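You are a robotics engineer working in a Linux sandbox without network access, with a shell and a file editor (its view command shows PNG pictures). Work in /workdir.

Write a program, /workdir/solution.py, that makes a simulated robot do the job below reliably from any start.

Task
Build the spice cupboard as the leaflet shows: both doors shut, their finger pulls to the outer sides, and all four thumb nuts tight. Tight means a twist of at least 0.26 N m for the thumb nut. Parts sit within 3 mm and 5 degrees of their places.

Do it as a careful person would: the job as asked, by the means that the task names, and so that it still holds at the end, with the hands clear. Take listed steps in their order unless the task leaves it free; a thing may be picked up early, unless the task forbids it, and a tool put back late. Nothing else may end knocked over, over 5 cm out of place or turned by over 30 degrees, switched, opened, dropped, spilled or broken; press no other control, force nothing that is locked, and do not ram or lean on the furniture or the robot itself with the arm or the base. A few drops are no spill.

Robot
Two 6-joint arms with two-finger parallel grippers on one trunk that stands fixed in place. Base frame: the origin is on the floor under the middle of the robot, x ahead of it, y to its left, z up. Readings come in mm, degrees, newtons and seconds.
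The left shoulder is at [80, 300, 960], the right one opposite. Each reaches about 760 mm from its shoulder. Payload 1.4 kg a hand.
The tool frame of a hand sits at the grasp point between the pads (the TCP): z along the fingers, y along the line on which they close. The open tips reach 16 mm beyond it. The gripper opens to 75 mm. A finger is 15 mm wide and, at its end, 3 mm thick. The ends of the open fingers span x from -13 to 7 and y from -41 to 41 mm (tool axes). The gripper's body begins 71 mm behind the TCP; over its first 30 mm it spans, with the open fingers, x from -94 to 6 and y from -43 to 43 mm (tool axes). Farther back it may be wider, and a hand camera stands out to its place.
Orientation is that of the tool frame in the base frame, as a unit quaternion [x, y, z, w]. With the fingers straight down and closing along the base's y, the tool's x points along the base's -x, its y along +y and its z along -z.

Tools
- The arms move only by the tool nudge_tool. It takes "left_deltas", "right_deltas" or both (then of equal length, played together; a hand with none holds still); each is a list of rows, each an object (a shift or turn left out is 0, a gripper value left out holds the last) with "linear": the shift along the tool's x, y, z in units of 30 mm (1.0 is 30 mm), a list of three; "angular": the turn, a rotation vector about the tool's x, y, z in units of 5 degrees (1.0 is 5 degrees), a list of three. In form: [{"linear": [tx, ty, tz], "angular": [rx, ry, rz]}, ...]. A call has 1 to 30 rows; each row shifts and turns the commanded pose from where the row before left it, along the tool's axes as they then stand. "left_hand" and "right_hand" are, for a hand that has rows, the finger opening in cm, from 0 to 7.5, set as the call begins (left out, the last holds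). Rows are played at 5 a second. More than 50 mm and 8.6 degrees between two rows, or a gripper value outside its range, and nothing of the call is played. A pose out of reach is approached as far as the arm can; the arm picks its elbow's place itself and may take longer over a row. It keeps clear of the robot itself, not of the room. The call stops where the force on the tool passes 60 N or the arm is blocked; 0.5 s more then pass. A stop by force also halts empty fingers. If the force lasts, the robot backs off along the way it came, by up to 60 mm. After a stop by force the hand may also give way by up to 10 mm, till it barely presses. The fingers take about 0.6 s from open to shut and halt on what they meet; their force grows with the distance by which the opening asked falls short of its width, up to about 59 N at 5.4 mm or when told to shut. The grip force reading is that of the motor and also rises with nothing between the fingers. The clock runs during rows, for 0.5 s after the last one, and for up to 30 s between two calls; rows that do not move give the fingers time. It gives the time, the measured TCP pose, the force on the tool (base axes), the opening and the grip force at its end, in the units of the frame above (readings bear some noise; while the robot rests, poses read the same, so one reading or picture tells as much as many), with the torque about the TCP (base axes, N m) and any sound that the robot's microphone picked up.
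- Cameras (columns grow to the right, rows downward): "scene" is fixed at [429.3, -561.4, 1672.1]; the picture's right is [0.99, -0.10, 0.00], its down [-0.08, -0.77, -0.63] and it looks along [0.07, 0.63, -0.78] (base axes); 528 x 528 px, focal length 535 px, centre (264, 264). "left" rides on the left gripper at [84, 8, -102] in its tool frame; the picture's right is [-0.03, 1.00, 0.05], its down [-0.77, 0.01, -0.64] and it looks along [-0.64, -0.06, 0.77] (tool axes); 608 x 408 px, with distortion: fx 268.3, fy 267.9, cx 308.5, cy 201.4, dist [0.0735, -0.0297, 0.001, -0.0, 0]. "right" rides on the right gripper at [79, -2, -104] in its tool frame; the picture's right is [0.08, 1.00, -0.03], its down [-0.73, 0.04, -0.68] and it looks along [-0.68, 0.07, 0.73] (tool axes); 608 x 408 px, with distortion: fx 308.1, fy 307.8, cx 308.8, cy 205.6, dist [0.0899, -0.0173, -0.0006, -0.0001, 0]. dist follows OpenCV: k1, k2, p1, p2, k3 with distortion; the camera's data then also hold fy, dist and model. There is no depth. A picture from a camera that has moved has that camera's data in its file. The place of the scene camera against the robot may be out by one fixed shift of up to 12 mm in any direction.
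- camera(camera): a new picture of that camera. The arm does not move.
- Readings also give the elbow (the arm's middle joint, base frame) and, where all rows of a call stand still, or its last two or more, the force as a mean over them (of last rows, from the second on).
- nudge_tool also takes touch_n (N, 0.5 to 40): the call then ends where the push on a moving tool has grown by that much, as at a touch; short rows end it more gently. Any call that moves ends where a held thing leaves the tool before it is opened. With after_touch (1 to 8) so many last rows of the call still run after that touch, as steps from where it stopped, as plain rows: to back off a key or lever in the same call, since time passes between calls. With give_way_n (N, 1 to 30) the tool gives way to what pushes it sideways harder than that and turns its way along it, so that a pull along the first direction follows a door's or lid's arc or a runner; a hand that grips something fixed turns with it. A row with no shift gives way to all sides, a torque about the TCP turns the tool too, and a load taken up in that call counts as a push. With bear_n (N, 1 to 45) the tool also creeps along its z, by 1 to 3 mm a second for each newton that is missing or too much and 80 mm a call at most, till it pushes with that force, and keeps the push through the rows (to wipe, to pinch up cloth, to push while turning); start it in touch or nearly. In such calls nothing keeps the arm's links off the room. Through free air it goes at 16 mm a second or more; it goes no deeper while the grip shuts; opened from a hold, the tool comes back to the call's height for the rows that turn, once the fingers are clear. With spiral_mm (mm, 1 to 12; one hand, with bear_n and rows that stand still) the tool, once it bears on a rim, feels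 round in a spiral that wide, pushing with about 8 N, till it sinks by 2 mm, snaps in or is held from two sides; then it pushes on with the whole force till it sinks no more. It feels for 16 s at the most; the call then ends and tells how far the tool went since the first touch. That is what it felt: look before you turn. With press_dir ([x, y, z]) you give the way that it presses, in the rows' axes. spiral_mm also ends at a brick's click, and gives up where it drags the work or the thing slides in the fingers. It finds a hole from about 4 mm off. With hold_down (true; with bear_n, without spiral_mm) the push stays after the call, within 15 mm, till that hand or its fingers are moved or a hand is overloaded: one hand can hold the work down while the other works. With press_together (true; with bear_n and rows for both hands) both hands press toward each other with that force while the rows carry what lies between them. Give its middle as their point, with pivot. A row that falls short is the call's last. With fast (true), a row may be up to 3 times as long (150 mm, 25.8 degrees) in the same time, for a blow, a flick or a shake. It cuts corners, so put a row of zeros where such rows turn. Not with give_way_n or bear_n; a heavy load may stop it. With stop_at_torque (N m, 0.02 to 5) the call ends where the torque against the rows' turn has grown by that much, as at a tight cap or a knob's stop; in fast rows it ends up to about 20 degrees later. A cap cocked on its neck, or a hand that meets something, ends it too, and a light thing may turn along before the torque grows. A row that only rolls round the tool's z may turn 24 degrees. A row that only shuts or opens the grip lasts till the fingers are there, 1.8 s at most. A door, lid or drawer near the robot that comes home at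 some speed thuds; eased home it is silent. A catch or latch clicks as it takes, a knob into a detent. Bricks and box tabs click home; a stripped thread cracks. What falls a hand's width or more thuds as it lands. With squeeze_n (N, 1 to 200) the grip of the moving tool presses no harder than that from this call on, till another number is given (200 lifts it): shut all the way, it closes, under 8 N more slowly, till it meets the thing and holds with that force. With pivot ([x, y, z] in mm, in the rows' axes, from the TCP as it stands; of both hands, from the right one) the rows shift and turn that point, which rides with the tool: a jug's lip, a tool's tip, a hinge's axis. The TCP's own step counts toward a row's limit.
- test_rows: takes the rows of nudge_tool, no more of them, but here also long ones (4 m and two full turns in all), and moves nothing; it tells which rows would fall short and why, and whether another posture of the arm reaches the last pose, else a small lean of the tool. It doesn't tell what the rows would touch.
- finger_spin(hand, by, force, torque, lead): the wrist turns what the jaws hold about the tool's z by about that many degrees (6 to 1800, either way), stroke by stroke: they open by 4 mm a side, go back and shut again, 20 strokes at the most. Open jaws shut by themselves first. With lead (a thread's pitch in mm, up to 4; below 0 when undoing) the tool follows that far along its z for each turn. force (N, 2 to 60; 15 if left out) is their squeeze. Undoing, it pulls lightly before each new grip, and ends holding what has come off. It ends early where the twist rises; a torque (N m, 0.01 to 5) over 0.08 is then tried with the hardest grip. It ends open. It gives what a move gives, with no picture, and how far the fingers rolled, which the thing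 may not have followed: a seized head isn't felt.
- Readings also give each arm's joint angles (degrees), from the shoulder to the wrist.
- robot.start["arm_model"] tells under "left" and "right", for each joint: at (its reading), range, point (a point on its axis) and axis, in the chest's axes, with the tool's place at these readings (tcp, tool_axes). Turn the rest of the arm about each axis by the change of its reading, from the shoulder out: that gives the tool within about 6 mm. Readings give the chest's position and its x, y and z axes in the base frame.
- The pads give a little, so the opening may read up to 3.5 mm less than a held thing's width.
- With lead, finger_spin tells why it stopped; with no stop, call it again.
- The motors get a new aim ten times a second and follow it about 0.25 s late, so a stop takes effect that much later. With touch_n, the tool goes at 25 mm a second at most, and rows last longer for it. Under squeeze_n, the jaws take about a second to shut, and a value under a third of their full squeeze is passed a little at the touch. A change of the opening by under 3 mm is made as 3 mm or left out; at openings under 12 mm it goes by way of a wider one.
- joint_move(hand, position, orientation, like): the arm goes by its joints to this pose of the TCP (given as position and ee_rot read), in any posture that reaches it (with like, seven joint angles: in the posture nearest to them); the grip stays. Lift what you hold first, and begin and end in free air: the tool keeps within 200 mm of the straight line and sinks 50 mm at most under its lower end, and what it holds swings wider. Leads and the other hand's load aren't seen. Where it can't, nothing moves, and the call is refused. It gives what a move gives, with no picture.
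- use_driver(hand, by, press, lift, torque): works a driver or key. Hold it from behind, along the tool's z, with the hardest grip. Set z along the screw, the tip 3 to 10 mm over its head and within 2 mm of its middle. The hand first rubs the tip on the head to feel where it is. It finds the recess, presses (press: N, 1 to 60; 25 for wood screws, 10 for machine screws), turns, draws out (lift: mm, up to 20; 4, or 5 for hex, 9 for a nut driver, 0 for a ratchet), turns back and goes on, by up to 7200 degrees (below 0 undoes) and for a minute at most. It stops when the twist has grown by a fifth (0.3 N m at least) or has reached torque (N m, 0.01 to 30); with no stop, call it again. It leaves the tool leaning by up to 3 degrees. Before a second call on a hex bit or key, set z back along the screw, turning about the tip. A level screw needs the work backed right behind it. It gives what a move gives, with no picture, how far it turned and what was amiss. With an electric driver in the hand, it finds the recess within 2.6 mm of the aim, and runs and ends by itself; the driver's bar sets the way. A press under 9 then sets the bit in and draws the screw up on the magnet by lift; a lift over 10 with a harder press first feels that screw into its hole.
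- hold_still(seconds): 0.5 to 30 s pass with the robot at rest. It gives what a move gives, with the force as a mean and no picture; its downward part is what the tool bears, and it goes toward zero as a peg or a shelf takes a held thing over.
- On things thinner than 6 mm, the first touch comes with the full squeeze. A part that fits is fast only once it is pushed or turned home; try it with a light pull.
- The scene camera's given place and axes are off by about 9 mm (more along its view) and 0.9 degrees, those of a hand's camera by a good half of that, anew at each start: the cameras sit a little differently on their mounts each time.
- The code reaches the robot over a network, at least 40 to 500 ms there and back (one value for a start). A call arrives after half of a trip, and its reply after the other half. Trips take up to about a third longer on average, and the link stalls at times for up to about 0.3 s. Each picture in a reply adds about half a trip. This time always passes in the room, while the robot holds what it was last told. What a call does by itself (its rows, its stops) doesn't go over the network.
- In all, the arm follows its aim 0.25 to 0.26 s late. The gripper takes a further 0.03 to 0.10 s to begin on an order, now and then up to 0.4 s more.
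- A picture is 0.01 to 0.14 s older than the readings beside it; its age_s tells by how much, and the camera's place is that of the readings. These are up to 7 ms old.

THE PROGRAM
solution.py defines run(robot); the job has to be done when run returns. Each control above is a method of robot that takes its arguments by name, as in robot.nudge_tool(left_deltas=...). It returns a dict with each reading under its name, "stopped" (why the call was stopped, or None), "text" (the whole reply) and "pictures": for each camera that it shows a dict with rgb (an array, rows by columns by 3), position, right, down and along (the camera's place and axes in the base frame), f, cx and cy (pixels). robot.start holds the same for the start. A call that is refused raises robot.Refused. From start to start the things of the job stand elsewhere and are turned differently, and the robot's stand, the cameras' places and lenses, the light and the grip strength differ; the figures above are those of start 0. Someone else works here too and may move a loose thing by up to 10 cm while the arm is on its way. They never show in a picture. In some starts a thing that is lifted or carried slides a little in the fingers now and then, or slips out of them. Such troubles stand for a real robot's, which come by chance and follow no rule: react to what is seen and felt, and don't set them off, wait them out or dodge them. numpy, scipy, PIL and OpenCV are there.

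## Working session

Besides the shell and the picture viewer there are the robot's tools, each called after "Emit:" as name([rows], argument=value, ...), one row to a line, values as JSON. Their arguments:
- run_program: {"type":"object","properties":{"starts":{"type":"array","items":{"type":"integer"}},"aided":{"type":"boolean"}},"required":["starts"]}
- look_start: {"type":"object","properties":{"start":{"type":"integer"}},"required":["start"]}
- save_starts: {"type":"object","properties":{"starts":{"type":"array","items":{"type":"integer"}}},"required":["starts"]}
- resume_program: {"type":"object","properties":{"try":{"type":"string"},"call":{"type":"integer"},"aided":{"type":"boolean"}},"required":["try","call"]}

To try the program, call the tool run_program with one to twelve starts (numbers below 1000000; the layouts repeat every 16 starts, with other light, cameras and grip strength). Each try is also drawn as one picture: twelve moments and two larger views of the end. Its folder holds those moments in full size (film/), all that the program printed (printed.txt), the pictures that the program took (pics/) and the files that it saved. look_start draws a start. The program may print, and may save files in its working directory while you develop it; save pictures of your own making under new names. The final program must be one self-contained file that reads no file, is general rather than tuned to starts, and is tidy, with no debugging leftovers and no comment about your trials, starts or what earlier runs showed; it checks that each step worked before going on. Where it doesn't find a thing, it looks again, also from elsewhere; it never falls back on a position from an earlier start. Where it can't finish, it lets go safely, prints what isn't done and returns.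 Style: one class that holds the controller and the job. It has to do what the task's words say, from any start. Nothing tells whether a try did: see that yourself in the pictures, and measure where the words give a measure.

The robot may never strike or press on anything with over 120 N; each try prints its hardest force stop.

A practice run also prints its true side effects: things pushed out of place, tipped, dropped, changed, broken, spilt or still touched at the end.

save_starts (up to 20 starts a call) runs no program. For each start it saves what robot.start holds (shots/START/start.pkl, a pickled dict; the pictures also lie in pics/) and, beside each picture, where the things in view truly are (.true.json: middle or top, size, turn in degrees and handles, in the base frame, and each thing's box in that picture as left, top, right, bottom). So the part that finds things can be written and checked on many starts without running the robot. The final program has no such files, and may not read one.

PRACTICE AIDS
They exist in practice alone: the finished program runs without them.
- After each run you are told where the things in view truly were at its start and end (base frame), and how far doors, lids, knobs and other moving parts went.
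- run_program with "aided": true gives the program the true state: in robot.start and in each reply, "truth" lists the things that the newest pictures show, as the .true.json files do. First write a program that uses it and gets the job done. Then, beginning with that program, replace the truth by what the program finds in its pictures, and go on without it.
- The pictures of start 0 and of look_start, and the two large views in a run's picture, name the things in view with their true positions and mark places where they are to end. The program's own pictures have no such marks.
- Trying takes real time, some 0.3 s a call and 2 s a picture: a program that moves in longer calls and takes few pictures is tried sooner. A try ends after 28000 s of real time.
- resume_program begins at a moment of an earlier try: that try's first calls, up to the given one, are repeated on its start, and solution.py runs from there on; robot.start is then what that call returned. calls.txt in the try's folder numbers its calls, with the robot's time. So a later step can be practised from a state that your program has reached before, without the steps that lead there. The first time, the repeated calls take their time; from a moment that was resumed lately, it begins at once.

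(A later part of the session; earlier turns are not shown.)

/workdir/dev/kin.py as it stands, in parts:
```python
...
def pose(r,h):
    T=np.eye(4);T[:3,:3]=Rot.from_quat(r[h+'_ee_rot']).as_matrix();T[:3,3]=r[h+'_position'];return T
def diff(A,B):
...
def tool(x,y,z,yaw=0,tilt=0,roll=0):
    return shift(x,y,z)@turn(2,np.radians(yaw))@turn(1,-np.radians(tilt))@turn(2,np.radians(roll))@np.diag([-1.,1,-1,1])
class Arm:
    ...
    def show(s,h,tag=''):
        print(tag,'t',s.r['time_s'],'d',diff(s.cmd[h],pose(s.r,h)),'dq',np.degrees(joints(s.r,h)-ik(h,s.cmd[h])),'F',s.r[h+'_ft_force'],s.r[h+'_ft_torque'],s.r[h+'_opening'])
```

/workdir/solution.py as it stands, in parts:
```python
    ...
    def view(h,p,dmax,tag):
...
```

View /workdir/v/a.png

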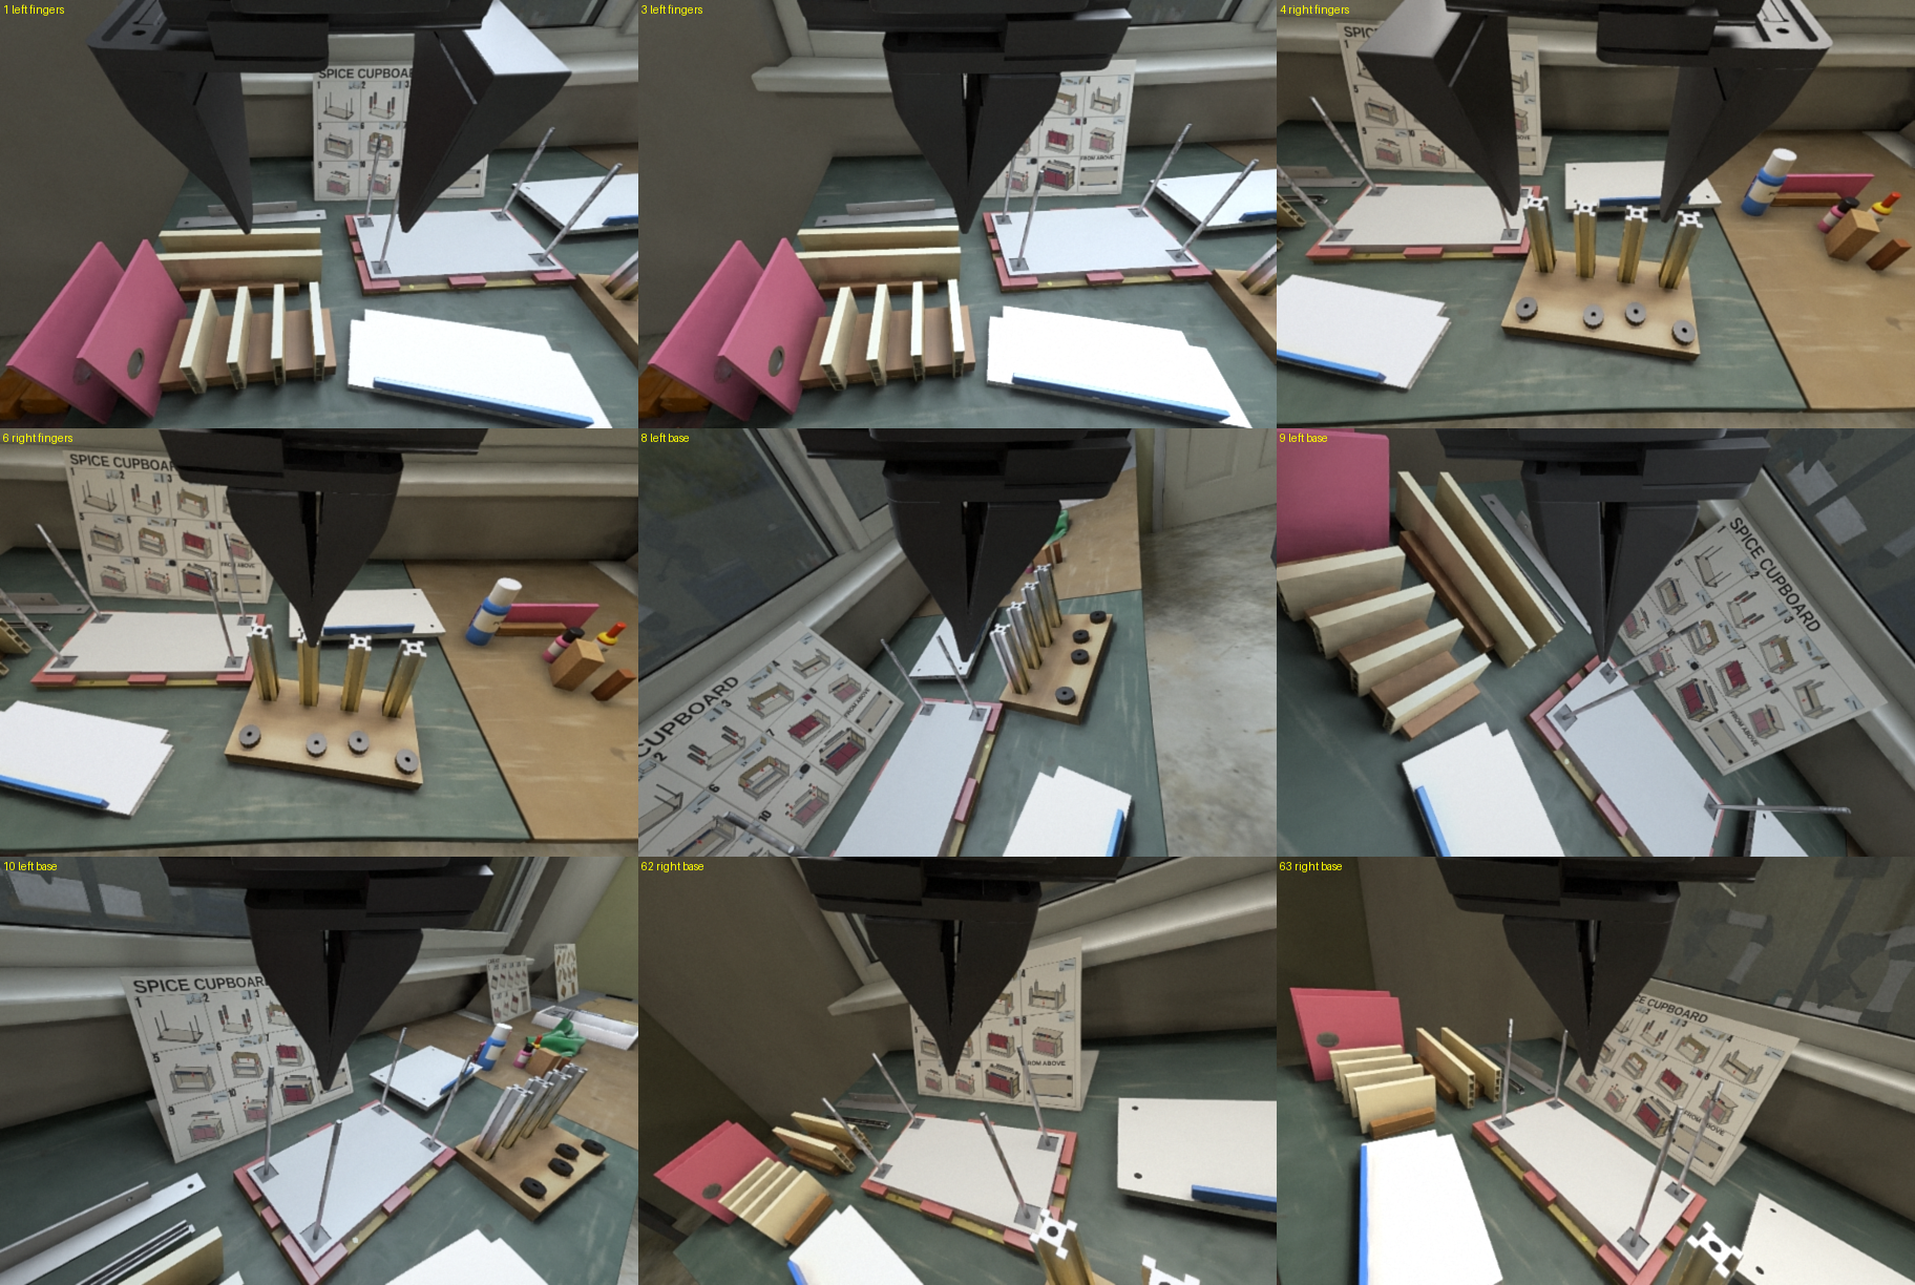

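```bash
mkdir -p /workdir/src; cd /workdir; cat > src/00_head.py <<'E'
"""Builds the spice cupboard with two soft arms.

All parts are tracked by matching the edges of their models to the pictures. One Kalman filter
holds their poses together with the errors of both arms and of all cameras. A planner picks hand,
grasp and, where needed, a place to set a part down in between. Lengths are in mm, angles in rad.
"""
import itertools
from types import SimpleNamespace as Record

import cv2
import numpy as np
from scipy.spatial import ConvexHull
from scipy.spatial.transform import Rotation

DEG = np.pi / 180
UP = np.array([0.0, 0.0, 1.0])
SIDE = {"left": 1.0, "right": -1.0}
OTHER = {"left": "right", "right": "left"}


# ---------------------------------------------------------------- rigid motions

def turn(axis, angle):
    angle = np.asarray(angle, float)
    T = np.tile(np.eye(4), angle.shape + (1, 1))
    i, j = (axis + 1) % 3, (axis + 2) % 3
    T[..., i, i] = T[..., j, j] = np.cos(angle)
    T[..., j, i] = np.sin(angle)
    T[..., i, j] = -T[..., j, i]
    return T


def shift(x, y, z):
    x, y, z = np.broadcast_arrays(x, y, z)
    T = np.tile(np.eye(4), x.shape + (1, 1))
    T[..., 0, 3], T[..., 1, 3], T[..., 2, 3] = x, y, z
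    return T


def inverse(T):
    out = np.array(T)
    out[..., :3, :3] = np.swapaxes(T[..., :3, :3], -1, -2)
    out[..., :3, 3:] = -out[..., :3, :3] @ T[..., :3, 3:]
    return out


def carry(T, points):
    """The points (n, 3) moved by one or many poses."""
    return np.asarray(points) @ np.swapaxes(T[..., :3, :3], -1, -2) + T[..., None, :3, 3]


def motion(six):
    """A pose from a shift and a rotation vector."""
    T = shift(*six[:3])
    T[:3, :3] = cv2.Rodrigues(np.array(six[3:], float))[0]
    return T


def six_of(T):
    return np.r_[T[:3, 3], Rotation.from_matrix(T[:3, :3]).as_rotvec()]


def twists(T):
    """Columns: the world twists of small shifts along and turns about a frame's axes."""
    R = T[:3, :3]
    x, y, z = T[:3, 3]
    out = np.zeros((6, 6))
    out[:3, :3] = out[3:, 3:] = R
    out[:3, 3:] = np.array([[0, -z, y], [z, 0, -x], [-y, x, 0]]) @ R
    return out


def unit(v):
    return v / (np.linalg.norm(v, axis=-1, keepdims=True) + 1e-12)


def heading(T):
    return np.arctan2(T[1, 0] - T[0, 1], T[0, 0] + T[1, 1])


# ---------------------------------------------------------------- the arm

UPPER_ARM, FOREARM, ELBOW_BEND, WRIST, HAND, CRANK = 264.0, 252.24, 13.76 * DEG, 74.0, 166.3, 44.0
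JOINT_LOW = np.array([-120, -70, 22, -86, -80, -116]) * DEG
JOINT_HIGH = np.array([120, 112, 168, 86, 80, 116]) * DEG
FINGERS_DOWN = np.diag([-1.0, 1.0, -1.0, 1.0])
JOINT_AXES = (2, 1, 1, 1, 0, 2)


def shoulder(hand):
    return np.array([60.0, 300.0 * SIDE[hand], 960.0])


def links(hand, q):
    """The frames of the six joints and of the tool."""
    offsets = (shoulder(hand), (20, 0, 0), (0, 0, UPPER_ARM), (0, 0, FOREARM), (0, 0, -WRIST), (0, 0, 0))
    zeros = (0, 0, -ELBOW_BEND, ELBOW_BEND - np.pi, 0, 0)
    frames = [np.eye(4)]
    for j in range(6):
        frames.append(frames[-1] @ shift(*offsets[j]) @ turn(JOINT_AXES[j], q[..., j] + zeros[j]))
    return frames[1:] + [frames[-1] @ shift(-CRANK, 0, -HAND) @ FINGERS_DOWN]


def forward(hand, q):
    return links(hand, np.asarray(q))[-1]


def backward(hand, T):
    """Joint angles for tool poses. Beyond reach the elbow comes out below its range."""
    z, x = T[..., :3, 2], T[..., :3, 0]
    w = T[..., :3, 3] - HAND * z - CRANK * x - shoulder(hand)
    swing = np.arctan2(w[..., 1], w[..., 0])
    c, s = np.cos(swing), np.sin(swing)
    aside = np.arcsin(np.clip(c * z[..., 1] - s * z[..., 0], -1, 1))
    pitch = np.arctan2(c * z[..., 0] + s * z[..., 1], -z[..., 2])
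    out = np.hypot(w[..., 0], w[..., 1]) - 20 - WRIST * np.sin(pitch)
    up = w[..., 2] + WRIST * np.cos(pitch)
    cosine = (out ** 2 + up ** 2 - UPPER_ARM ** 2 - FOREARM ** 2) / (2 * UPPER_ARM * FOREARM)
    elbow = np.arccos(np.clip(cosine, -1, 1))
    lift = np.arctan2(out, up) - np.arctan2(FOREARM * np.sin(elbow), UPPER_ARM + FOREARM * np.cos(elbow))
    wrist = (turn(2, swing) @ turn(1, -pitch) @ turn(0, aside))[..., :3, :3]
    roll = np.arctan2(-(wrist[..., 1] * x).sum(-1), -(wrist[..., 0] * x).sum(-1))
    elbow = elbow + ELBOW_BEND
    return np.stack([swing, lift, elbow, np.pi - pitch - lift - elbow, aside, roll], -1)


def joint_room(q):
    return np.minimum(q - JOINT_LOW, JOINT_HIGH - q).min(-1)


def joint_twists(frames):
    return np.stack([twists(T)[:, 3 + a] for T, a in zip(frames, JOINT_AXES)], 1)


E
cat > src/05_shapes.py <<'E'
# ---------------------------------------------------------------- shapes

PLANES = 8


def box(x, y, z):
    """A box from three ranges; a single number stands for a range about zero."""
    return np.array([sorted(r) if np.ndim(r) else (-r, r) for r in (x, y, z)], float).T


def box_planes(b):
    """A convex solid is a set of planes (normal, offset); inside, all of them give less than 0."""
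    planes = np.c_[np.r_[-np.eye(3), np.eye(3)], np.r_[b[0], -b[1]]]
    return np.resize(planes, (PLANES, 4))


def hull_planes(points):
    return np.resize(np.unique(ConvexHull(points).equations.round(5), axis=0), (PLANES, 4))


def line(a, b, radius=0.0, step=6.0):
    """An edge as rows of middle, direction, half length and, for a cylinder's side, its radius."""
    a, b = np.array(a, float), np.array(b, float)
    length = np.linalg.norm(b - a)
    n = int(np.clip(round(length / step), 1, 8 + length / 20))
    middles = a + np.outer((np.arange(n) + 0.5) / n, b - a)
    return np.c_[middles, np.tile(np.r_[unit(b - a), length / n / 2, radius], (n, 1))]


def ring(centre, radius, axis=2):
    n = 8 if radius < 6 else 16
    T = shift(*centre) @ turn(axis, np.arange(n) * 2 * np.pi / n)
    out, along = T[:, :3, (axis + 1) % 3], T[:, :3, (axis + 2) % 3]
    return np.c_[T[:, :3, 3] + radius * out, along, np.full(n, radius * 2 / n), np.zeros(n)]


def box_edges(b):
    for axis in range(3):
        for i, j in itertools.product((0, 1), repeat=2):
            ends = b.copy()
            ends[:, (axis + 1) % 3], ends[:, (axis + 2) % 3] = b[i, (axis + 1) % 3], b[j, (axis + 2) % 3]
            yield axis, line(*ends)


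def creases(boxes):
    """The edges of a union of boxes."""
    boxes = np.array(boxes)
    for b in boxes:
        for axis, edge in box_edges(b):
            around = np.roll([[0, 1, 1], [0, 1, -1], [0, -1, -1], [0, -1, 1]], axis, 1)
            probes = (edge[:, None, :3] + 0.05 * around)[:, :, None]
            filled = ((probes > boxes[:, 0]) & (probes < boxes[:, 1])).all(-1).any(-1)
            if (filled.sum(1) % 2).any():
                yield edge[filled.sum(1) % 2 == 1]


def shape(boxes=(), cylinders=(), rings=()):
    """A model: edges for matching, and convex solids and surface points for hiding and collisions."""
    edges = list(creases(boxes)) + [ring(*r) for r in rings]
    solids = [box_planes(b) for b in boxes]
    for x, y, low, high, r in cylinders:
        edges += [line((x, y, low), (x, y, high), side * r) for side in (1, -1)] + [ring((x, y, high), r)]
        for angle in np.arange(4 if r > 6 else 1) * np.pi / 4:
            slab = box(0.92 * r, (0.38 if r > 6 else 0.92) * r, (low, high))
            solids.append(box_planes(slab) @ inverse(shift(x, y, 0) @ turn(2, angle)))
    labels = np.concatenate([np.full(len(e), i) for i, e in enumerate(edges)])
    edges = np.concatenate(edges)
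    bounds = np.array([edges[:, :3].min(0), edges[:, :3].max(0)])
    return Record(edges=edges, labels=labels, solids=np.array(solids), bounds=bounds,
                  middle=bounds.mean(0), radius=np.linalg.norm(bounds[1] - bounds[0]) / 2)


def both(make):
    return [make(1), make(-1)]


def corners(make):
    return [make(a, b) for a in (1, -1) for b in (1, -1)]


# Each part is drawn as it sits in the cupboard (x to the back, y to the left), with its origin
# underneath. All sizes are scaled by one factor, which is measured.
ROD_X, ROD_Y, ROD_TOP = 50.0, 120.0, 162.0
BASE_TOP, SEAT, POST, PLANK, BOARD, NUT = 24.0, 3.0, 137.6, 62.0, 10.0, 10.0
RACK_FLOOR, RACK_TOP = 6.2, 22.0
SHAPES = {
    "base": shape(
        [box(68, 138, (-16, -SEAT)), box(68, 107.5, (-SEAT, 0))]
        + both(lambda b: box(68, (132.5 * b, 138 * b), (-SEAT, 0)))
        + both(lambda b: box(37.5, (107.5 * b, 132.5 * b), (-SEAT, 0)))
        + corners(lambda a, b: box((62.5 * a, 68 * a), (107.5 * b, 132.5 * b), (-SEAT, 0))),
        corners(lambda a, b: (ROD_X * a, ROD_Y * b, -SEAT, ROD_TOP, 2.5))),
    "post": shape([box(7, 7, (0, POST))] + corners(lambda a, b: box((5.7 * a, 12 * a), (5.7 * b, 12 * b), (0, POST))),
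                  rings=[((0, 0, POST), 3.5), ((0, 0, 0), 3.5)]),
    "long plank": shape([box(5, 112.5, (0, PLANK))]),
    "short plank": shape([box(5, 42.5, (0, PLANK))]),
    "track": shape([box(8.3, 107.5, (0, 2)), box(0.6, 107.5, (2, 10))]
                   + both(lambda a: box((6 * a, 8.3 * a), 107.5, (2, 12)))
                   + both(lambda b: box(5, (107.5 * b, 112.5 * b), (0, 2)))),
    "shelf": shape([box(37.5, 125, (0, BOARD)), box((37.5, 55), 107.5, (0, BOARD)),
                    box((-37.5, -32.5), 100, (BOARD, 26))]),
    "door": shape([box(2, 58.75, (0, 130.35))], rings=both(lambda a: ((2 * a, 38, 65), 11, 0))),
    "top": shape([box(68, 138, (0, BOARD)), box((-68, -63), 80, (BOARD, 26))],
                 rings=corners(lambda a, b: ((ROD_X * a, ROD_Y * b, BOARD), 3.5))),
    "rail": shape([box(13.5, 134, (0, 2)), box((11.5, 13.5), 80, (2, 28))],
                  rings=both(lambda b: ((0, ROD_Y * b, 2), 3.5))),
    "nut": shape(cylinders=[(0, 0, 0, NUT, 12)], rings=[((0, 0, NUT), 2.5), ((0, 0, 0), 12)]),
}

# The gripper in the tool frame. A finger is drawn with its pad at y = 0 and its back toward +y.
FINGER = np.array([(7, 0, 16), (-8, 0, 16), (7, 3, 16), (-8, 3, 16),
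                   (7, 0, -62), (-88, 0, -62), (7, 30, -62), (-88, 30, -62)], float)
PALM = box((-96, 8), 45, (-100, -61))


E
cat > src/10_state.py <<'E'
class CupboardBuilder:
    """The controller and the job."""

    def __init__(self, robot):
        self.robot = robot
        self.rng = np.random.default_rng(0)
        self.x, self.P = np.zeros(0), np.zeros((0, 0))
        self.size = self.unknowns([0.04])
        self.height = self.unknowns([10.0])
        self.scene = self.unknowns([9, 9, 14] + [0.9 * DEG] * 3)
        self.glare = {camera: self.unknowns([0.15]) for camera in ("scene", *SIDE)}
        self.arms = {}
        self.bodies = []
        for hand in SIDE:
            self.arms[hand] = Record(
                offset=self.unknowns(np.array([1, 1, 1, 3, 3, 3]) * DEG),
                sag=self.unknowns(np.array([0, 1, 1, 1, 1, 0.3]) * DEG),
                play=self.unknowns(np.array([0.2, 0.2, 0.2, 0.5, 0.5, 0.5]) * DEG),
                wobble=self.unknowns(WOBBLE), mount=self.unknowns([4, 4, 6] + [0.5 * DEG] * 3),
                q=None, drift=np.zeros(6), load=None)
        self.read(robot.start)
        for hand, arm in self.arms.items():
            arm.command = forward(hand, arm.q)
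            arm.camera = inverse(arm.command) @ self.given_pose(robot.start["pictures"][hand])

    # ------------------------------------------------------------ what is known

    def unknowns(self, spreads):
        """Adds unknowns to the filter and returns their indices."""
        first = len(self.x)
        self.x = np.r_[self.x, np.zeros(len(spreads))]
        self.P = np.pad(self.P, (0, len(spreads)))
        index = np.arange(first, len(self.x))
        self.loosen(index, spreads)
        return index

    def loosen(self, index, spreads, keep=1.0):
        """Keeps this share of some unknowns and adds fresh doubt to them."""
        keep = np.broadcast_to(keep, len(index))
        self.x[index] *= keep
        self.P[index] *= keep[:, None]
        self.P[:, index] *= keep
        self.P[index, index] += np.square(spreads)

    @property
    def scale(self):
        return 1 + self.x[self.size[0]]

    @property
    def bench(self):
        return BENCH_GUESS + self.x[self.height[0]]

    def add_body(self, kind, pose, spreads, parent="bench"):
        body = Record(kind=kind, shape=SHAPES[kind], index=self.unknowns(np.zeros(6)), fitted=False, support=0.0)
        self.attach(body, parent, pose, spreads)
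        self.bodies.append(body)
        return body

    def attach(self, body, parent, pose, spreads):
        """Gives a body a new pose on the bench, the base or a hand; spreads in mm and degrees."""
        body.parent, body.pose = parent, pose
        self.loosen(body.index, np.r_[spreads[:3], np.multiply(spreads[3:], DEG)], keep=0.0)

    def doubt(self, body, spreads):
        self.loosen(body.index, np.r_[spreads[:3], np.multiply(spreads[3:], DEG)])

    def read(self, reply):
        """Takes in a reply's readings."""
        self.reply = reply
        for hand, arm in self.arms.items():
            j, side = reply[hand + "_joint angles"], SIDE[hand]
            q = np.array([-side * j[0], j[1], j[3], j[4], side * (j[5] - 90), side * j[6]]) * DEG
            frames = links(hand, q)
            S = joint_twists(frames)
            J = S[:3] + np.cross(S[3:].T, frames[-1][:3, 3]).T
            miss = reply[hand + "_position"] - frames[-1][:3, 3]
            q += J.T @ np.linalg.solve(J @ J.T + 200 ** 2 * np.eye(3), miss)
            if arm.q is not None and np.abs(q - arm.q).max() > 0.06 * DEG:
                moved = (q - arm.q) / DEG
                arm.drift = np.clip(arm.drift + moved / 0.4, -1, 1)
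                keep = np.exp(-np.abs(moved) / 10 - np.abs(moved).max() / 40)
                self.loosen(arm.wobble, WOBBLE * np.sqrt(1 - keep ** 2), keep)
            arm.q, arm.opening = q, reply[hand + "_opening"]

    def joint_errors(self, hand, q):
        """The matrix that gives, from the unknowns, how far each joint truly is from its reading."""
        arm = self.arms[hand]
        frames = links(hand, q)
        weight = (frames[-1] @ [-CRANK, 0, -105, 1])[:3]
        lever = np.array([np.cross(weight - T[:3, 3], -UP) @ T[:3, a] for T, a in zip(frames, JOINT_AXES)])
        E = np.zeros((6, len(self.x)))
        joints = np.arange(6)
        E[joints, arm.offset] = E[joints, arm.wobble] = 1
        E[joints, arm.sag] = lever / [1, 500, 400, 150, 100, 50]
        E[joints, arm.play] = np.clip(lever / 5 - arm.drift, -1, 1)
        return E

    def frame(self, what):
        """The true pose of the bench, a hand or a body, and its twist for each unknown."""
        if not isinstance(what, str):
            T, J = self.frame(what.parent)
            T = T @ what.pose @ motion(self.x[what.index])
            J[:, what.index] = twists(T)
            return T, J
        if what == "bench":
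            J = np.zeros((6, len(self.x)))
            J[2, self.height] = 1
            return shift(0, 0, self.bench), J
        E = self.joint_errors(what, self.arms[what].q)
        frames = links(what, self.arms[what].q + E @ self.x)
        return frames[-1], joint_twists(frames) @ E

    def where(self, what):
        return self.frame(what)[0]

    def solids(self, body, pose=None):
        T = self.where(body) if pose is None else pose
        return body.shape.solids * [1, 1, 1, self.scale] @ inverse(T)

    def arm_solids(self, hand, whole=True):
        """Convex solids around the gripper and, if asked, the rest of the arm."""
        arm = self.arms[hand]
        frames = links(hand, arm.q + self.joint_errors(hand, arm.q) @ self.x)
        half = max(arm.opening, 0) / 2
        parts = [hull_planes((FINGER + (0, half, 0)) * (1, side, 1)) for side in (1, -1)]
        parts += [box_planes(PALM), box_planes(box((-96, 8), half + 30, (-70, -56)))]
        solids = [p @ inverse(frames[6]) for p in parts]
        if whole:
            solids += [box_planes(b) @ inverse(frames[j]) for j, b in ARM_BOXES]
        return np.array(solids)

E
cat >> src/05_shapes.py <<'E'
ARM_BOXES = [(1, box(38, 38, (-60, 300))), (2, box((-30, 75), 38, (-30, 280))), (3, box((-30, 85), 35, (-105, 30))),
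             (6, box((-76, -12), 32, (-190, -100))), (6, box((-20, 120), 18, (-140, -90)))]
BENCH_GUESS = 730.0
WOBBLE = np.array([0.15, 0.15, 0.15, 0.4, 0.4, 0.4]) * DEG
DIRECTIONS = 12
TOLERANCES = (2.0, 4.0, 8.0, 16.0)


E
cat > src/20_vision.py <<'E'
    # ------------------------------------------------------------ seeing

    @staticmethod
    def given_pose(picture):
        T = shift(*picture["position"])
        T[:3, :3] = Rotation.from_matrix(np.c_[picture["right"], picture["down"], picture["along"]]).as_matrix()
        return T

    def prepare(self, camera, picture):
        """A picture with its lens data and, for each direction, the distance to the nearest edge."""
        rgb = np.asarray(picture["rgb"], np.float32)
        smooth = cv2.GaussianBlur(rgb, (0, 0), 0.9)
        gx, gy = cv2.Sobel(smooth, -1, 1, 0, scale=1 / 8), cv2.Sobel(smooth, -1, 0, 1, scale=1 / 8)
        best = (gx ** 2 + gy ** 2).argmax(-1)[..., None]
        gx, gy = np.take_along_axis(gx, best, -1)[..., 0], np.take_along_axis(gy, best, -1)[..., 0]
        grain = max(0.5, float(np.percentile(np.hypot(gx, gy)[::3, ::3], 40)))
        found = cv2.Canny((gx * 64).astype(np.int16), (gy * 64).astype(np.int16),
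                          64 * (1 + 1.5 * grain), 64 * (2 + 2.5 * grain), L2gradient=True) > 0
        angle = np.arctan2(gx[found], -gy[found])
        distance = np.empty((DIRECTIONS,) + found.shape, np.float32)
        for k in range(DIRECTIONS):
            free = np.ones(found.shape, np.uint8)
            free[found] = np.abs(np.sin(angle - k * np.pi / DIRECTIONS)) > np.sin(19 * DEG)
            distance[k] = cv2.distanceTransform(free, cv2.DIST_L2, 3)
        return Record(camera=camera, given=self.given_pose(picture), rgb=rgb, grain=grain,
                      distance=(np.minimum(distance, 25) * 10).astype(np.uint8),
                      focal=np.array([picture["f"], picture.get("fy", picture["f"])]),
                      centre=np.array([picture["cx"], picture["cy"]]) - 0.5,
                      lens=np.array(picture.get("dist", np.zeros(5))), pose=None)

    def camera_frame(self, view):
        if view.camera == "scene":
            T, J, index = view.given, np.zeros((6, len(self.x))), self.scene
        else:
            T, J = self.frame(view.camera)
            T, index = T @ self.arms[view.camera].camera, self.arms[view.camera].mount
        T = T @ motion(self.x[index])
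        J[:, index] = twists(T)
        return T, J

    @staticmethod
    def project(view, pose, points, border=3):
        """Pixels of world points, and which of them fall inside the picture."""
        c = (points - pose[:3, 3]) @ pose[:3, :3]
        depth = np.maximum(c[..., 2], 1.0)
        x, y = c[..., 0] / depth, c[..., 1] / depth
        r2 = np.minimum(x * x + y * y, 2.5)
        k1, k2, p1, p2, k3 = view.lens
        gain = 1 + r2 * (k1 + r2 * (k2 + r2 * k3)) + 2 * (p1 * y + p2 * x)
        pixels = np.stack([x * gain + p2 * r2, y * gain + p1 * r2], -1) * view.focal + view.centre
        high, wide = view.rgb.shape[:2]
        u, v = pixels[..., 0], pixels[..., 1]
        inside = (depth > 15) & (r2 < 2.5) & (np.minimum(u, v) > border)
        return pixels, inside & (u < wide - 1 - border) & (v < high - 1 - border)

    @staticmethod
    def hidden(eye, points, solids):
        """Which points lie behind any of the convex solids."""
        out = np.zeros(len(points), bool)
        points = np.c_[points, np.ones(len(points))].astype(np.float32)
        for planes, a in zip(solids.astype(np.float32), (solids @ np.r_[eye, 1]).astype(np.float32)):
            facing = a > 0
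            if facing.any():
                behind = np.flatnonzero((planes[facing] @ points.T).max(0) < 0)
                if len(behind):
                    b = planes @ points[behind].T
                    t = a[:, None] / (a[:, None] - b + 1e-9)
                    leaves = np.where(b[~facing] > 0, t[~facing], 1).min(0)
                    out[behind[t[facing].max(0) < leaves]] = True
        return out

    def screens(self, camera):
        """All that can hide something from this camera."""
        solids = [self.solids(body) + (0, 0, 0, 0.25) for body in self.bodies]
        for hand in SIDE:
            solids.append(self.arm_solids(hand, hand != camera) - (0, 0, 0, 1.0 if hand == camera else 2.0))
        return np.concatenate(solids)

    def edge_points(self, body, rows, eye):
        """World middles and directions of some of a body's edge pieces."""
        T = self.where(body)
        points, along = carry(T, rows[:, :3] * self.scale), rows[:, 3:6] @ T[:3, :3].T
        return points + unit(np.cross(along, points - eye)) * rows[:, 7:] * self.scale, along

    def visible(self, view, bodies):
        """For each body that shows, which of its edge pieces do."""
        pose = self.camera_frame(view)[0]
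        eye = pose[:3, 3]
        points, probes = [], []
        for body in bodies:
            points.append(self.edge_points(body, body.shape.edges, eye)[0])
            probes.append(points[-1] + unit(eye - points[-1]) * 3 * np.abs(body.shape.edges[:, 7:]).clip(0, 3))
        seen = self.project(view, pose, np.concatenate(points))[1]
        seen[seen] = ~self.hidden(eye, np.concatenate(probes)[seen], self.screens(view.camera))
        seen = np.split(seen, np.cumsum([len(p) for p in points])[:-1])
        return [(body, np.flatnonzero(s)) for body, s in zip(bodies, seen) if s.sum() >= 4]

    def outline(self, view, shown):
        """Where the shown edge pieces should be in the picture, and how the unknowns move them."""
        pose, camera_twists = self.camera_frame(view)
        columns = []
        for number, (body, which) in enumerate(shown):
            rows = body.shape.edges[which]
            T, J = self.frame(body)
            points, along = self.edge_points(body, rows, pose[:3, 3])
            probed = self.project(view, pose, points[:, None] + np.r_[np.zeros((1, 3)), 0.1 * np.eye(3)])[0]
            G = np.swapaxes(probed[:, 1:] - probed[:, :1], 1, 2) * 10
            A = np.concatenate([G, np.cross(points[:, None], G)], -1) @ (J - camera_twists)
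            A[..., self.size[0]] = (G @ (rows[:, :3] @ T[:3, :3].T)[..., None])[..., 0]
            span = (G @ along[..., None])[..., 0] * rows[:, 6:7]
            columns.append((probed[:, 0], span, A, np.full(len(rows), number), body.shape.labels[which] + 1000 * number))
        pixels, span, A, owner, label = (np.concatenate(c) for c in zip(*columns))
        return Record(pixels=pixels, span=span, normal=unit(span)[:, ::-1] * (-1, 1), A=A, owner=owner, label=label)

    @staticmethod
    def direction_bins(span):
        return np.round(np.arctan2(span[..., 1], span[..., 0]) * DIRECTIONS / np.pi).astype(int) % DIRECTIONS

    def search(self, view, edges):
        """Within what the filter allows, the change of the unknowns that lays the outline on edges."""
        length = np.linalg.norm(edges.span, axis=1)
        pick = self.rng.choice(len(length), min(len(length), 220), replace=False, p=length / length.sum())
        A = edges.A[pick].reshape(-1, len(self.x))
        used = np.flatnonzero(np.abs(A).max(0) > 0)
        values, vectors = np.linalg.eigh(self.P[np.ix_(used, used)])
        U, S, _ = np.linalg.svd(A[:, used] @ (vectors * np.sqrt(values.clip(0))), full_matrices=False)
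        reach = S / np.sqrt(len(pick))
        n = min(6, int((reach > 0.3).sum()))
        if reach[0] < 0.7:
            return np.zeros(len(self.x))
        modes, reach = (U[:, :n] * S[:n]).T.astype(np.float32), reach[:n]
        high, wide = view.rgb.shape[:2]
        start = self.direction_bins(edges.span[pick]) * high * wide
        weight = np.minimum(length[pick], 3).astype(np.float32)
        rest = (edges.pixels[pick] + 0.5).astype(np.float32)

        def score(z, tolerance):
            at = ((z.astype(np.float32) @ modes).reshape(len(z), -1, 2) + rest).astype(np.int32)
            d = view.distance.ravel()[start + at[..., 1].clip(0, high - 1) * wide + at[..., 0].clip(0, wide - 1)]
            near = np.maximum(0, 1 - np.arange(256, dtype=np.float32) / (10 * tolerance))
            return near[d] @ weight / weight.sum() - 0.003 * (z ** 2).sum(1)

        count = int(np.clip(np.prod(1 + reach / 1.5) * 60, 150, 6000))
        z = np.r_[np.zeros((1, n)), self.rng.normal(0, 1.4, (count, n))]
        tolerance = np.clip(reach[0] / 2.5, 2.0, 9.0)
        for keep in (24, 16, 10, 6, 4, 3, 2, 1)[0 if reach[0] > 4 else 3:]:
            ranked = z[np.argsort(-score(z, tolerance))[:400]]
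            best = []
            while len(ranked) and len(best) < keep:
                best.append(ranked[0])
                ranked = ranked[np.linalg.norm((ranked - ranked[0]) * reach, axis=1) > tolerance]
            step = np.minimum(0.35 * tolerance / reach, 0.7)
            z = np.r_[best, np.repeat(best, 100, 0) + self.rng.normal(0, 1, (100 * len(best), n)) * step
                      * self.rng.uniform(0.2, 1, (100 * len(best), 1))]
            tolerance = max(2.0, tolerance * 0.72)
        z = z[score(z, tolerance).argmax()]
        return self.P @ (A.T @ (U[:, :n] @ (z / S[:n])))

    @staticmethod
    def measure(view, edges, window):
        """Across each edge piece: how far the picture's edge lies, how clear it is, and its bright side."""
        steps = np.arange(-5, 5.01, 0.5)
        at = (edges.pixels[:, None, None] + edges.normal[:, None, None] * steps[:, None, None]
              + edges.span[:, None, None] * np.linspace(-0.75, 0.75, 5)[:, None])
        at = at.reshape(len(at), -1, 2).astype(np.float32)
        profile = cv2.remap(view.rgb, at, None, cv2.INTER_CUBIC, borderMode=cv2.BORDER_REPLICATE)
        profile = profile.reshape(len(at), len(steps), 5, 3).mean(2)
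        slope = (profile[:, 3:] - profile[:, :-3]) / 1.5
        steps = steps[3:] - 0.75
        strength = np.sqrt((slope ** 2).mean(-1))
        left, middle, right = strength[:, :-2], strength[:, 1:-1], strength[:, 2:]
        peak = (middle >= left) & (middle > right) & (middle > 1.2 + 1.2 * view.grain)
        peak &= middle > 0.2 * strength.max(1, keepdims=True)
        merit = peak * np.sqrt(middle) * np.exp(-0.5 * (steps[1:-1] / window) ** 2)
        k = (np.arange(len(at)), merit.argmax(1))
        offset = steps[1:-1][k[1]] + 0.25 * (right[k] - left[k]) / np.maximum(2 * middle[k] - left[k] - right[k], 1e-6)
        clarity = peak[k] * middle[k] / (middle[k] + 3 + 2 * view.grain)
        return np.where(peak[k], offset, 9.0), clarity, np.tanh(slope[:, 1:-1][k].mean(-1) / 25)

    def refine(self, view, shown, start):
        """An iterated Kalman update from this first guess; nothing is committed."""
        prior = self.x
        self.x = prior + start
        for window in (1.8, 1.2, 0.9, 0.8):
            edges = self.outline(view, shown)
            offset, clarity, bright = self.measure(view, edges, window)
            H = (edges.normal[:, None] @ edges.A)[:, 0]
            H[:, self.glare[view.camera][0]] = -bright
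            offset = offset + bright * self.x[self.glare[view.camera]]
            length = 2 * np.linalg.norm(edges.span, axis=1)
            label = np.unique(edges.label, return_inverse=True)[1]
            share = length / (12 + np.bincount(label, length)[label] / 4)
            weight = share * clarity * np.maximum(0, 1 - (offset / (2 * window)) ** 2) ** 2 / 0.35 ** 2
            used = np.flatnonzero(np.abs(H).max(0) > 0)
            H = H[:, used]
            information = H.T @ (H * weight[:, None])
            gain = self.P[:, used] @ np.linalg.inv(np.eye(len(used)) + information @ self.P[np.ix_(used, used)])
            x = prior + gain @ (H.T @ (weight * (offset + H @ (self.x - prior)[used])))
            offset = offset - H @ (x - self.x)[used]
            self.x = x
        self.x = prior
        P = self.P - gain @ information @ self.P[used]
        extent = np.bincount(edges.owner, length)
        support = np.bincount(edges.owner, length * (np.abs(offset) < 0.8)) / extent
        return Record(x=x, P=(P + P.T) / 2, extent=extent, support=support, edges=edges, offset=offset, weight=weight,
                      shown=shown, quality=support @ extent / extent.sum())

    def match(self, view, bodies):
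        """Fits these bodies together to the picture; None if they do not show."""
        shown = self.visible(view, bodies)
        if not shown:
            return None
        prior = self.x
        start = self.search(view, self.outline(view, shown))
        if start.any():
            self.x = prior + start
            shown = self.visible(view, bodies)
            self.x = prior
        return self.refine(view, shown, start) if shown else None

    def commit(self, fit):
        self.x, self.P = fit.x, fit.P

E
cat > dev/off.py <<'E'
import os;os.environ.setdefault('OPENBLAS_NUM_THREADS','1')
import glob,pickle,time,sys,types
import numpy as np,cv2
np.set_printoptions(precision=2,suppress=True,linewidth=200)
open('/workdir/dev/built.py','w').write(''.join(open(f).read() for f in sorted(glob.glob('/workdir/src/*.py'))))
sys.path.insert(0,'/workdir/dev')
import built
from built import *
KIND={'double track':'track','notched shelf':'shelf','cabinet top':'top','sliding door':'door','corner post':'post','hanging rail':'rail'}
def true_pose(t,s,bench):
    k=KIND.get(t['name'],t['name']);m=SHAPES[k].middle.copy()
    if k=='top':m[2]=9.5
    return k,shift(*t['centre'])@shift(0,0,-bench)@turn(2,(t['yaw']+90)*DEG)@shift(*(-m*s))
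def draw(c,view,bodies=None,z=2,crop=None):
    im=cv2.resize(view.rgb,None,fx=z,fy=z,interpolation=cv2.INTER_CUBIC).clip(0,255).astype(np.uint8)
    sh=c.visible(view,bodies or c.bodies)
    if sh:
        e=c.outline(view,sh);off=c.measure(view,e,.8)[0]
        for p,s,o in zip(e.pixels,e.span,off):
            a,b=[tuple(int(v) for v in ((p+k*s*.45+.5)*z-.5)*16) for k in(-1,1)]
            cv2.line(im,a,b,(0,255,0) if abs(o)<.8 else (255,0,0),1,cv2.LINE_AA,4)
    if view.camera!='scene':im=np.ascontiguousarray(im[::-1,::-1])
    if crop:x,y,w=crop;im=im[max(0,y-w//2)*z:(y+w//2)*z,max(0,x-w//2)*z:(x+w//2)*z]
    return im
def save(ims,name='/workdir/v/a.png',nc=2):
    h=max(i.shape[0] for i in ims);w=max(i.shape[1] for i in ims);nc=min(nc,len(ims))
    W=np.zeros((h*((len(ims)+nc-1)//nc),w*nc,3),np.uint8)
    for k,i in enumerate(ims):W[k//nc*h:k//nc*h+i.shape[0],k%nc*w:k%nc*w+i.shape[1]]=i
    cv2.imwrite(name,W[...,::-1])
E
cat > t4.py <<'E'
import sys;sys.path.insert(0,'dev')
from off import *
run=sys.argv[1]
D=[pickle.load(open(f,'rb')) for f in sorted(glob.glob(f'runs/{run}/p*.pkl'))]
st=dict(D[0]['r']);st['pictures']={'left':D[0]['pic'],'right':D[3]['pic']}
for k in D[3]['r']:
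    if k.startswith('right_'):st[k]=D[3]['r'][k]
c=CupboardBuilder(Record(start=st))
c.x[c.size]=.0465;c.x[c.height]=-4.7;c.P[0,0]=.001**2;c.P[1,1]=.4**2
for t in D[6]['truth']:
    k,T=true_pose(t,c.scale,c.bench);c.add_body(k,T,[1,1,.3,.2,.5,.5] if k!='door' else [4,1,.3,.2,3,.5])
base=c.add_body('base',shift(587,16,24)@turn(2,4.7*DEG),[15,15,3,.1,.1,2])
out=[];ims=[]
for i,d in enumerate(D):
    if i in(0,1,3,4):continue
    t0=time.time();c.read(d['r']);v=c.prepare(d['cam'],d['pic']);t1=time.time()
    f=c.match(v,c.bodies[:-1] if i==2 else c.bodies)
    if f and f.quality>.4:c.commit(f)
    if i==2:f=c.match(v,[base]);c.commit(f)
    print(i,d['cam'],d['tag'],'%.2f %.2f q %.2f'%(t1-t0,time.time()-t1,f.quality),c.x[c.arms[d['cam']].wobble]/DEG if d['cam']!='scene' else c.x[c.scene])
    if i in (2,5,6,8):ims.append(draw(c,v))
    if i>14:break
print(c.where(base))
for h,a in c.arms.items():print(c.x[a.offset]/DEG,c.x[a.sag]/DEG,c.x[a.play]/DEG,c.x[a.mount])
save(ims[:2]+ims[3:],nc=2)
E
python3 t4.py 007_start6
```

```text
2 left fingers 0.07 0.14 q 0.78 [-0.01 -0.02  0.   -0.01  0.01 -0.01]
5 right fingers 0.04 0.09 q 0.80 [ 0.01 -0.02 -0.01  0.   -0.01 -0.01]
6 scene  0.05 0.12 q 0.77 [-0.18 -1.66 -1.83 -0.    0.01  0.  ]
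7 left base 0.04 0.06 q 0.72 [-0.03  0.16  0.02 -0.09  0.03  0.02]
8 left base 0.03 0.09 q 0.79 [ 0.05 -0.22 -0.06  0.05  0.02 -0.07]
9 left base 0.03 0.08 q 0.68 [ 0.04 -0.15  0.12 -0.2   0.17  0.17]
10 left base 0.04 0.05 q 0.77 [-0.2   0.15  0.02 -0.12  0.18 -0.27]
11 left base 0.03 0.06 q 0.73 [0.05 0.13 0.04 0.01 0.1  0.17]
12 left base 0.03 0.05 q 0.76 [-0.16 -0.06 -0.05 -0.01  0.21 -0.14]
13 left base 0.03 0.06 q 0.78 [ 0.01  0.03  0.14 -0.25 -0.15 -0.19]
14 left base 0.03 0.06 q 0.87 [ 0.15 -0.03  0.04  0.07 -0.13 -0.31]
15 left base 0.03 0.06 q 0.74 [ 0.17 -0.15  0.15 -0.15  0.1   0.05]
[[  1.    -0.06   0.   569.14]
 [  0.06   1.     0.    21.03]
 [ -0.    -0.     1.   749.9 ]
 [  0.     0.     0.     1.  ]]
[-0.62 -0.38  1.18 -2.34  0.32 -0.67] [ 0.   -0.06 -0.38 -0.06 -0.14  0.  ] [-0.01 -0.02  0.05 -0.06  0.15  0.09] [ 3.94 -0.51 -9.76 -0.    0.    0.  ]
[ 0.42 -0.64 -0.34  0.44 -0.64 -0.69] [ 0.   -0.36 -0.23  0.01 -0.    0.  ] [ 0.02 -0.03 -0.01  0.01 -0.02  0.02] [ 1.41  0.02 -4.14 -0.   -0.   -0.  ]
```

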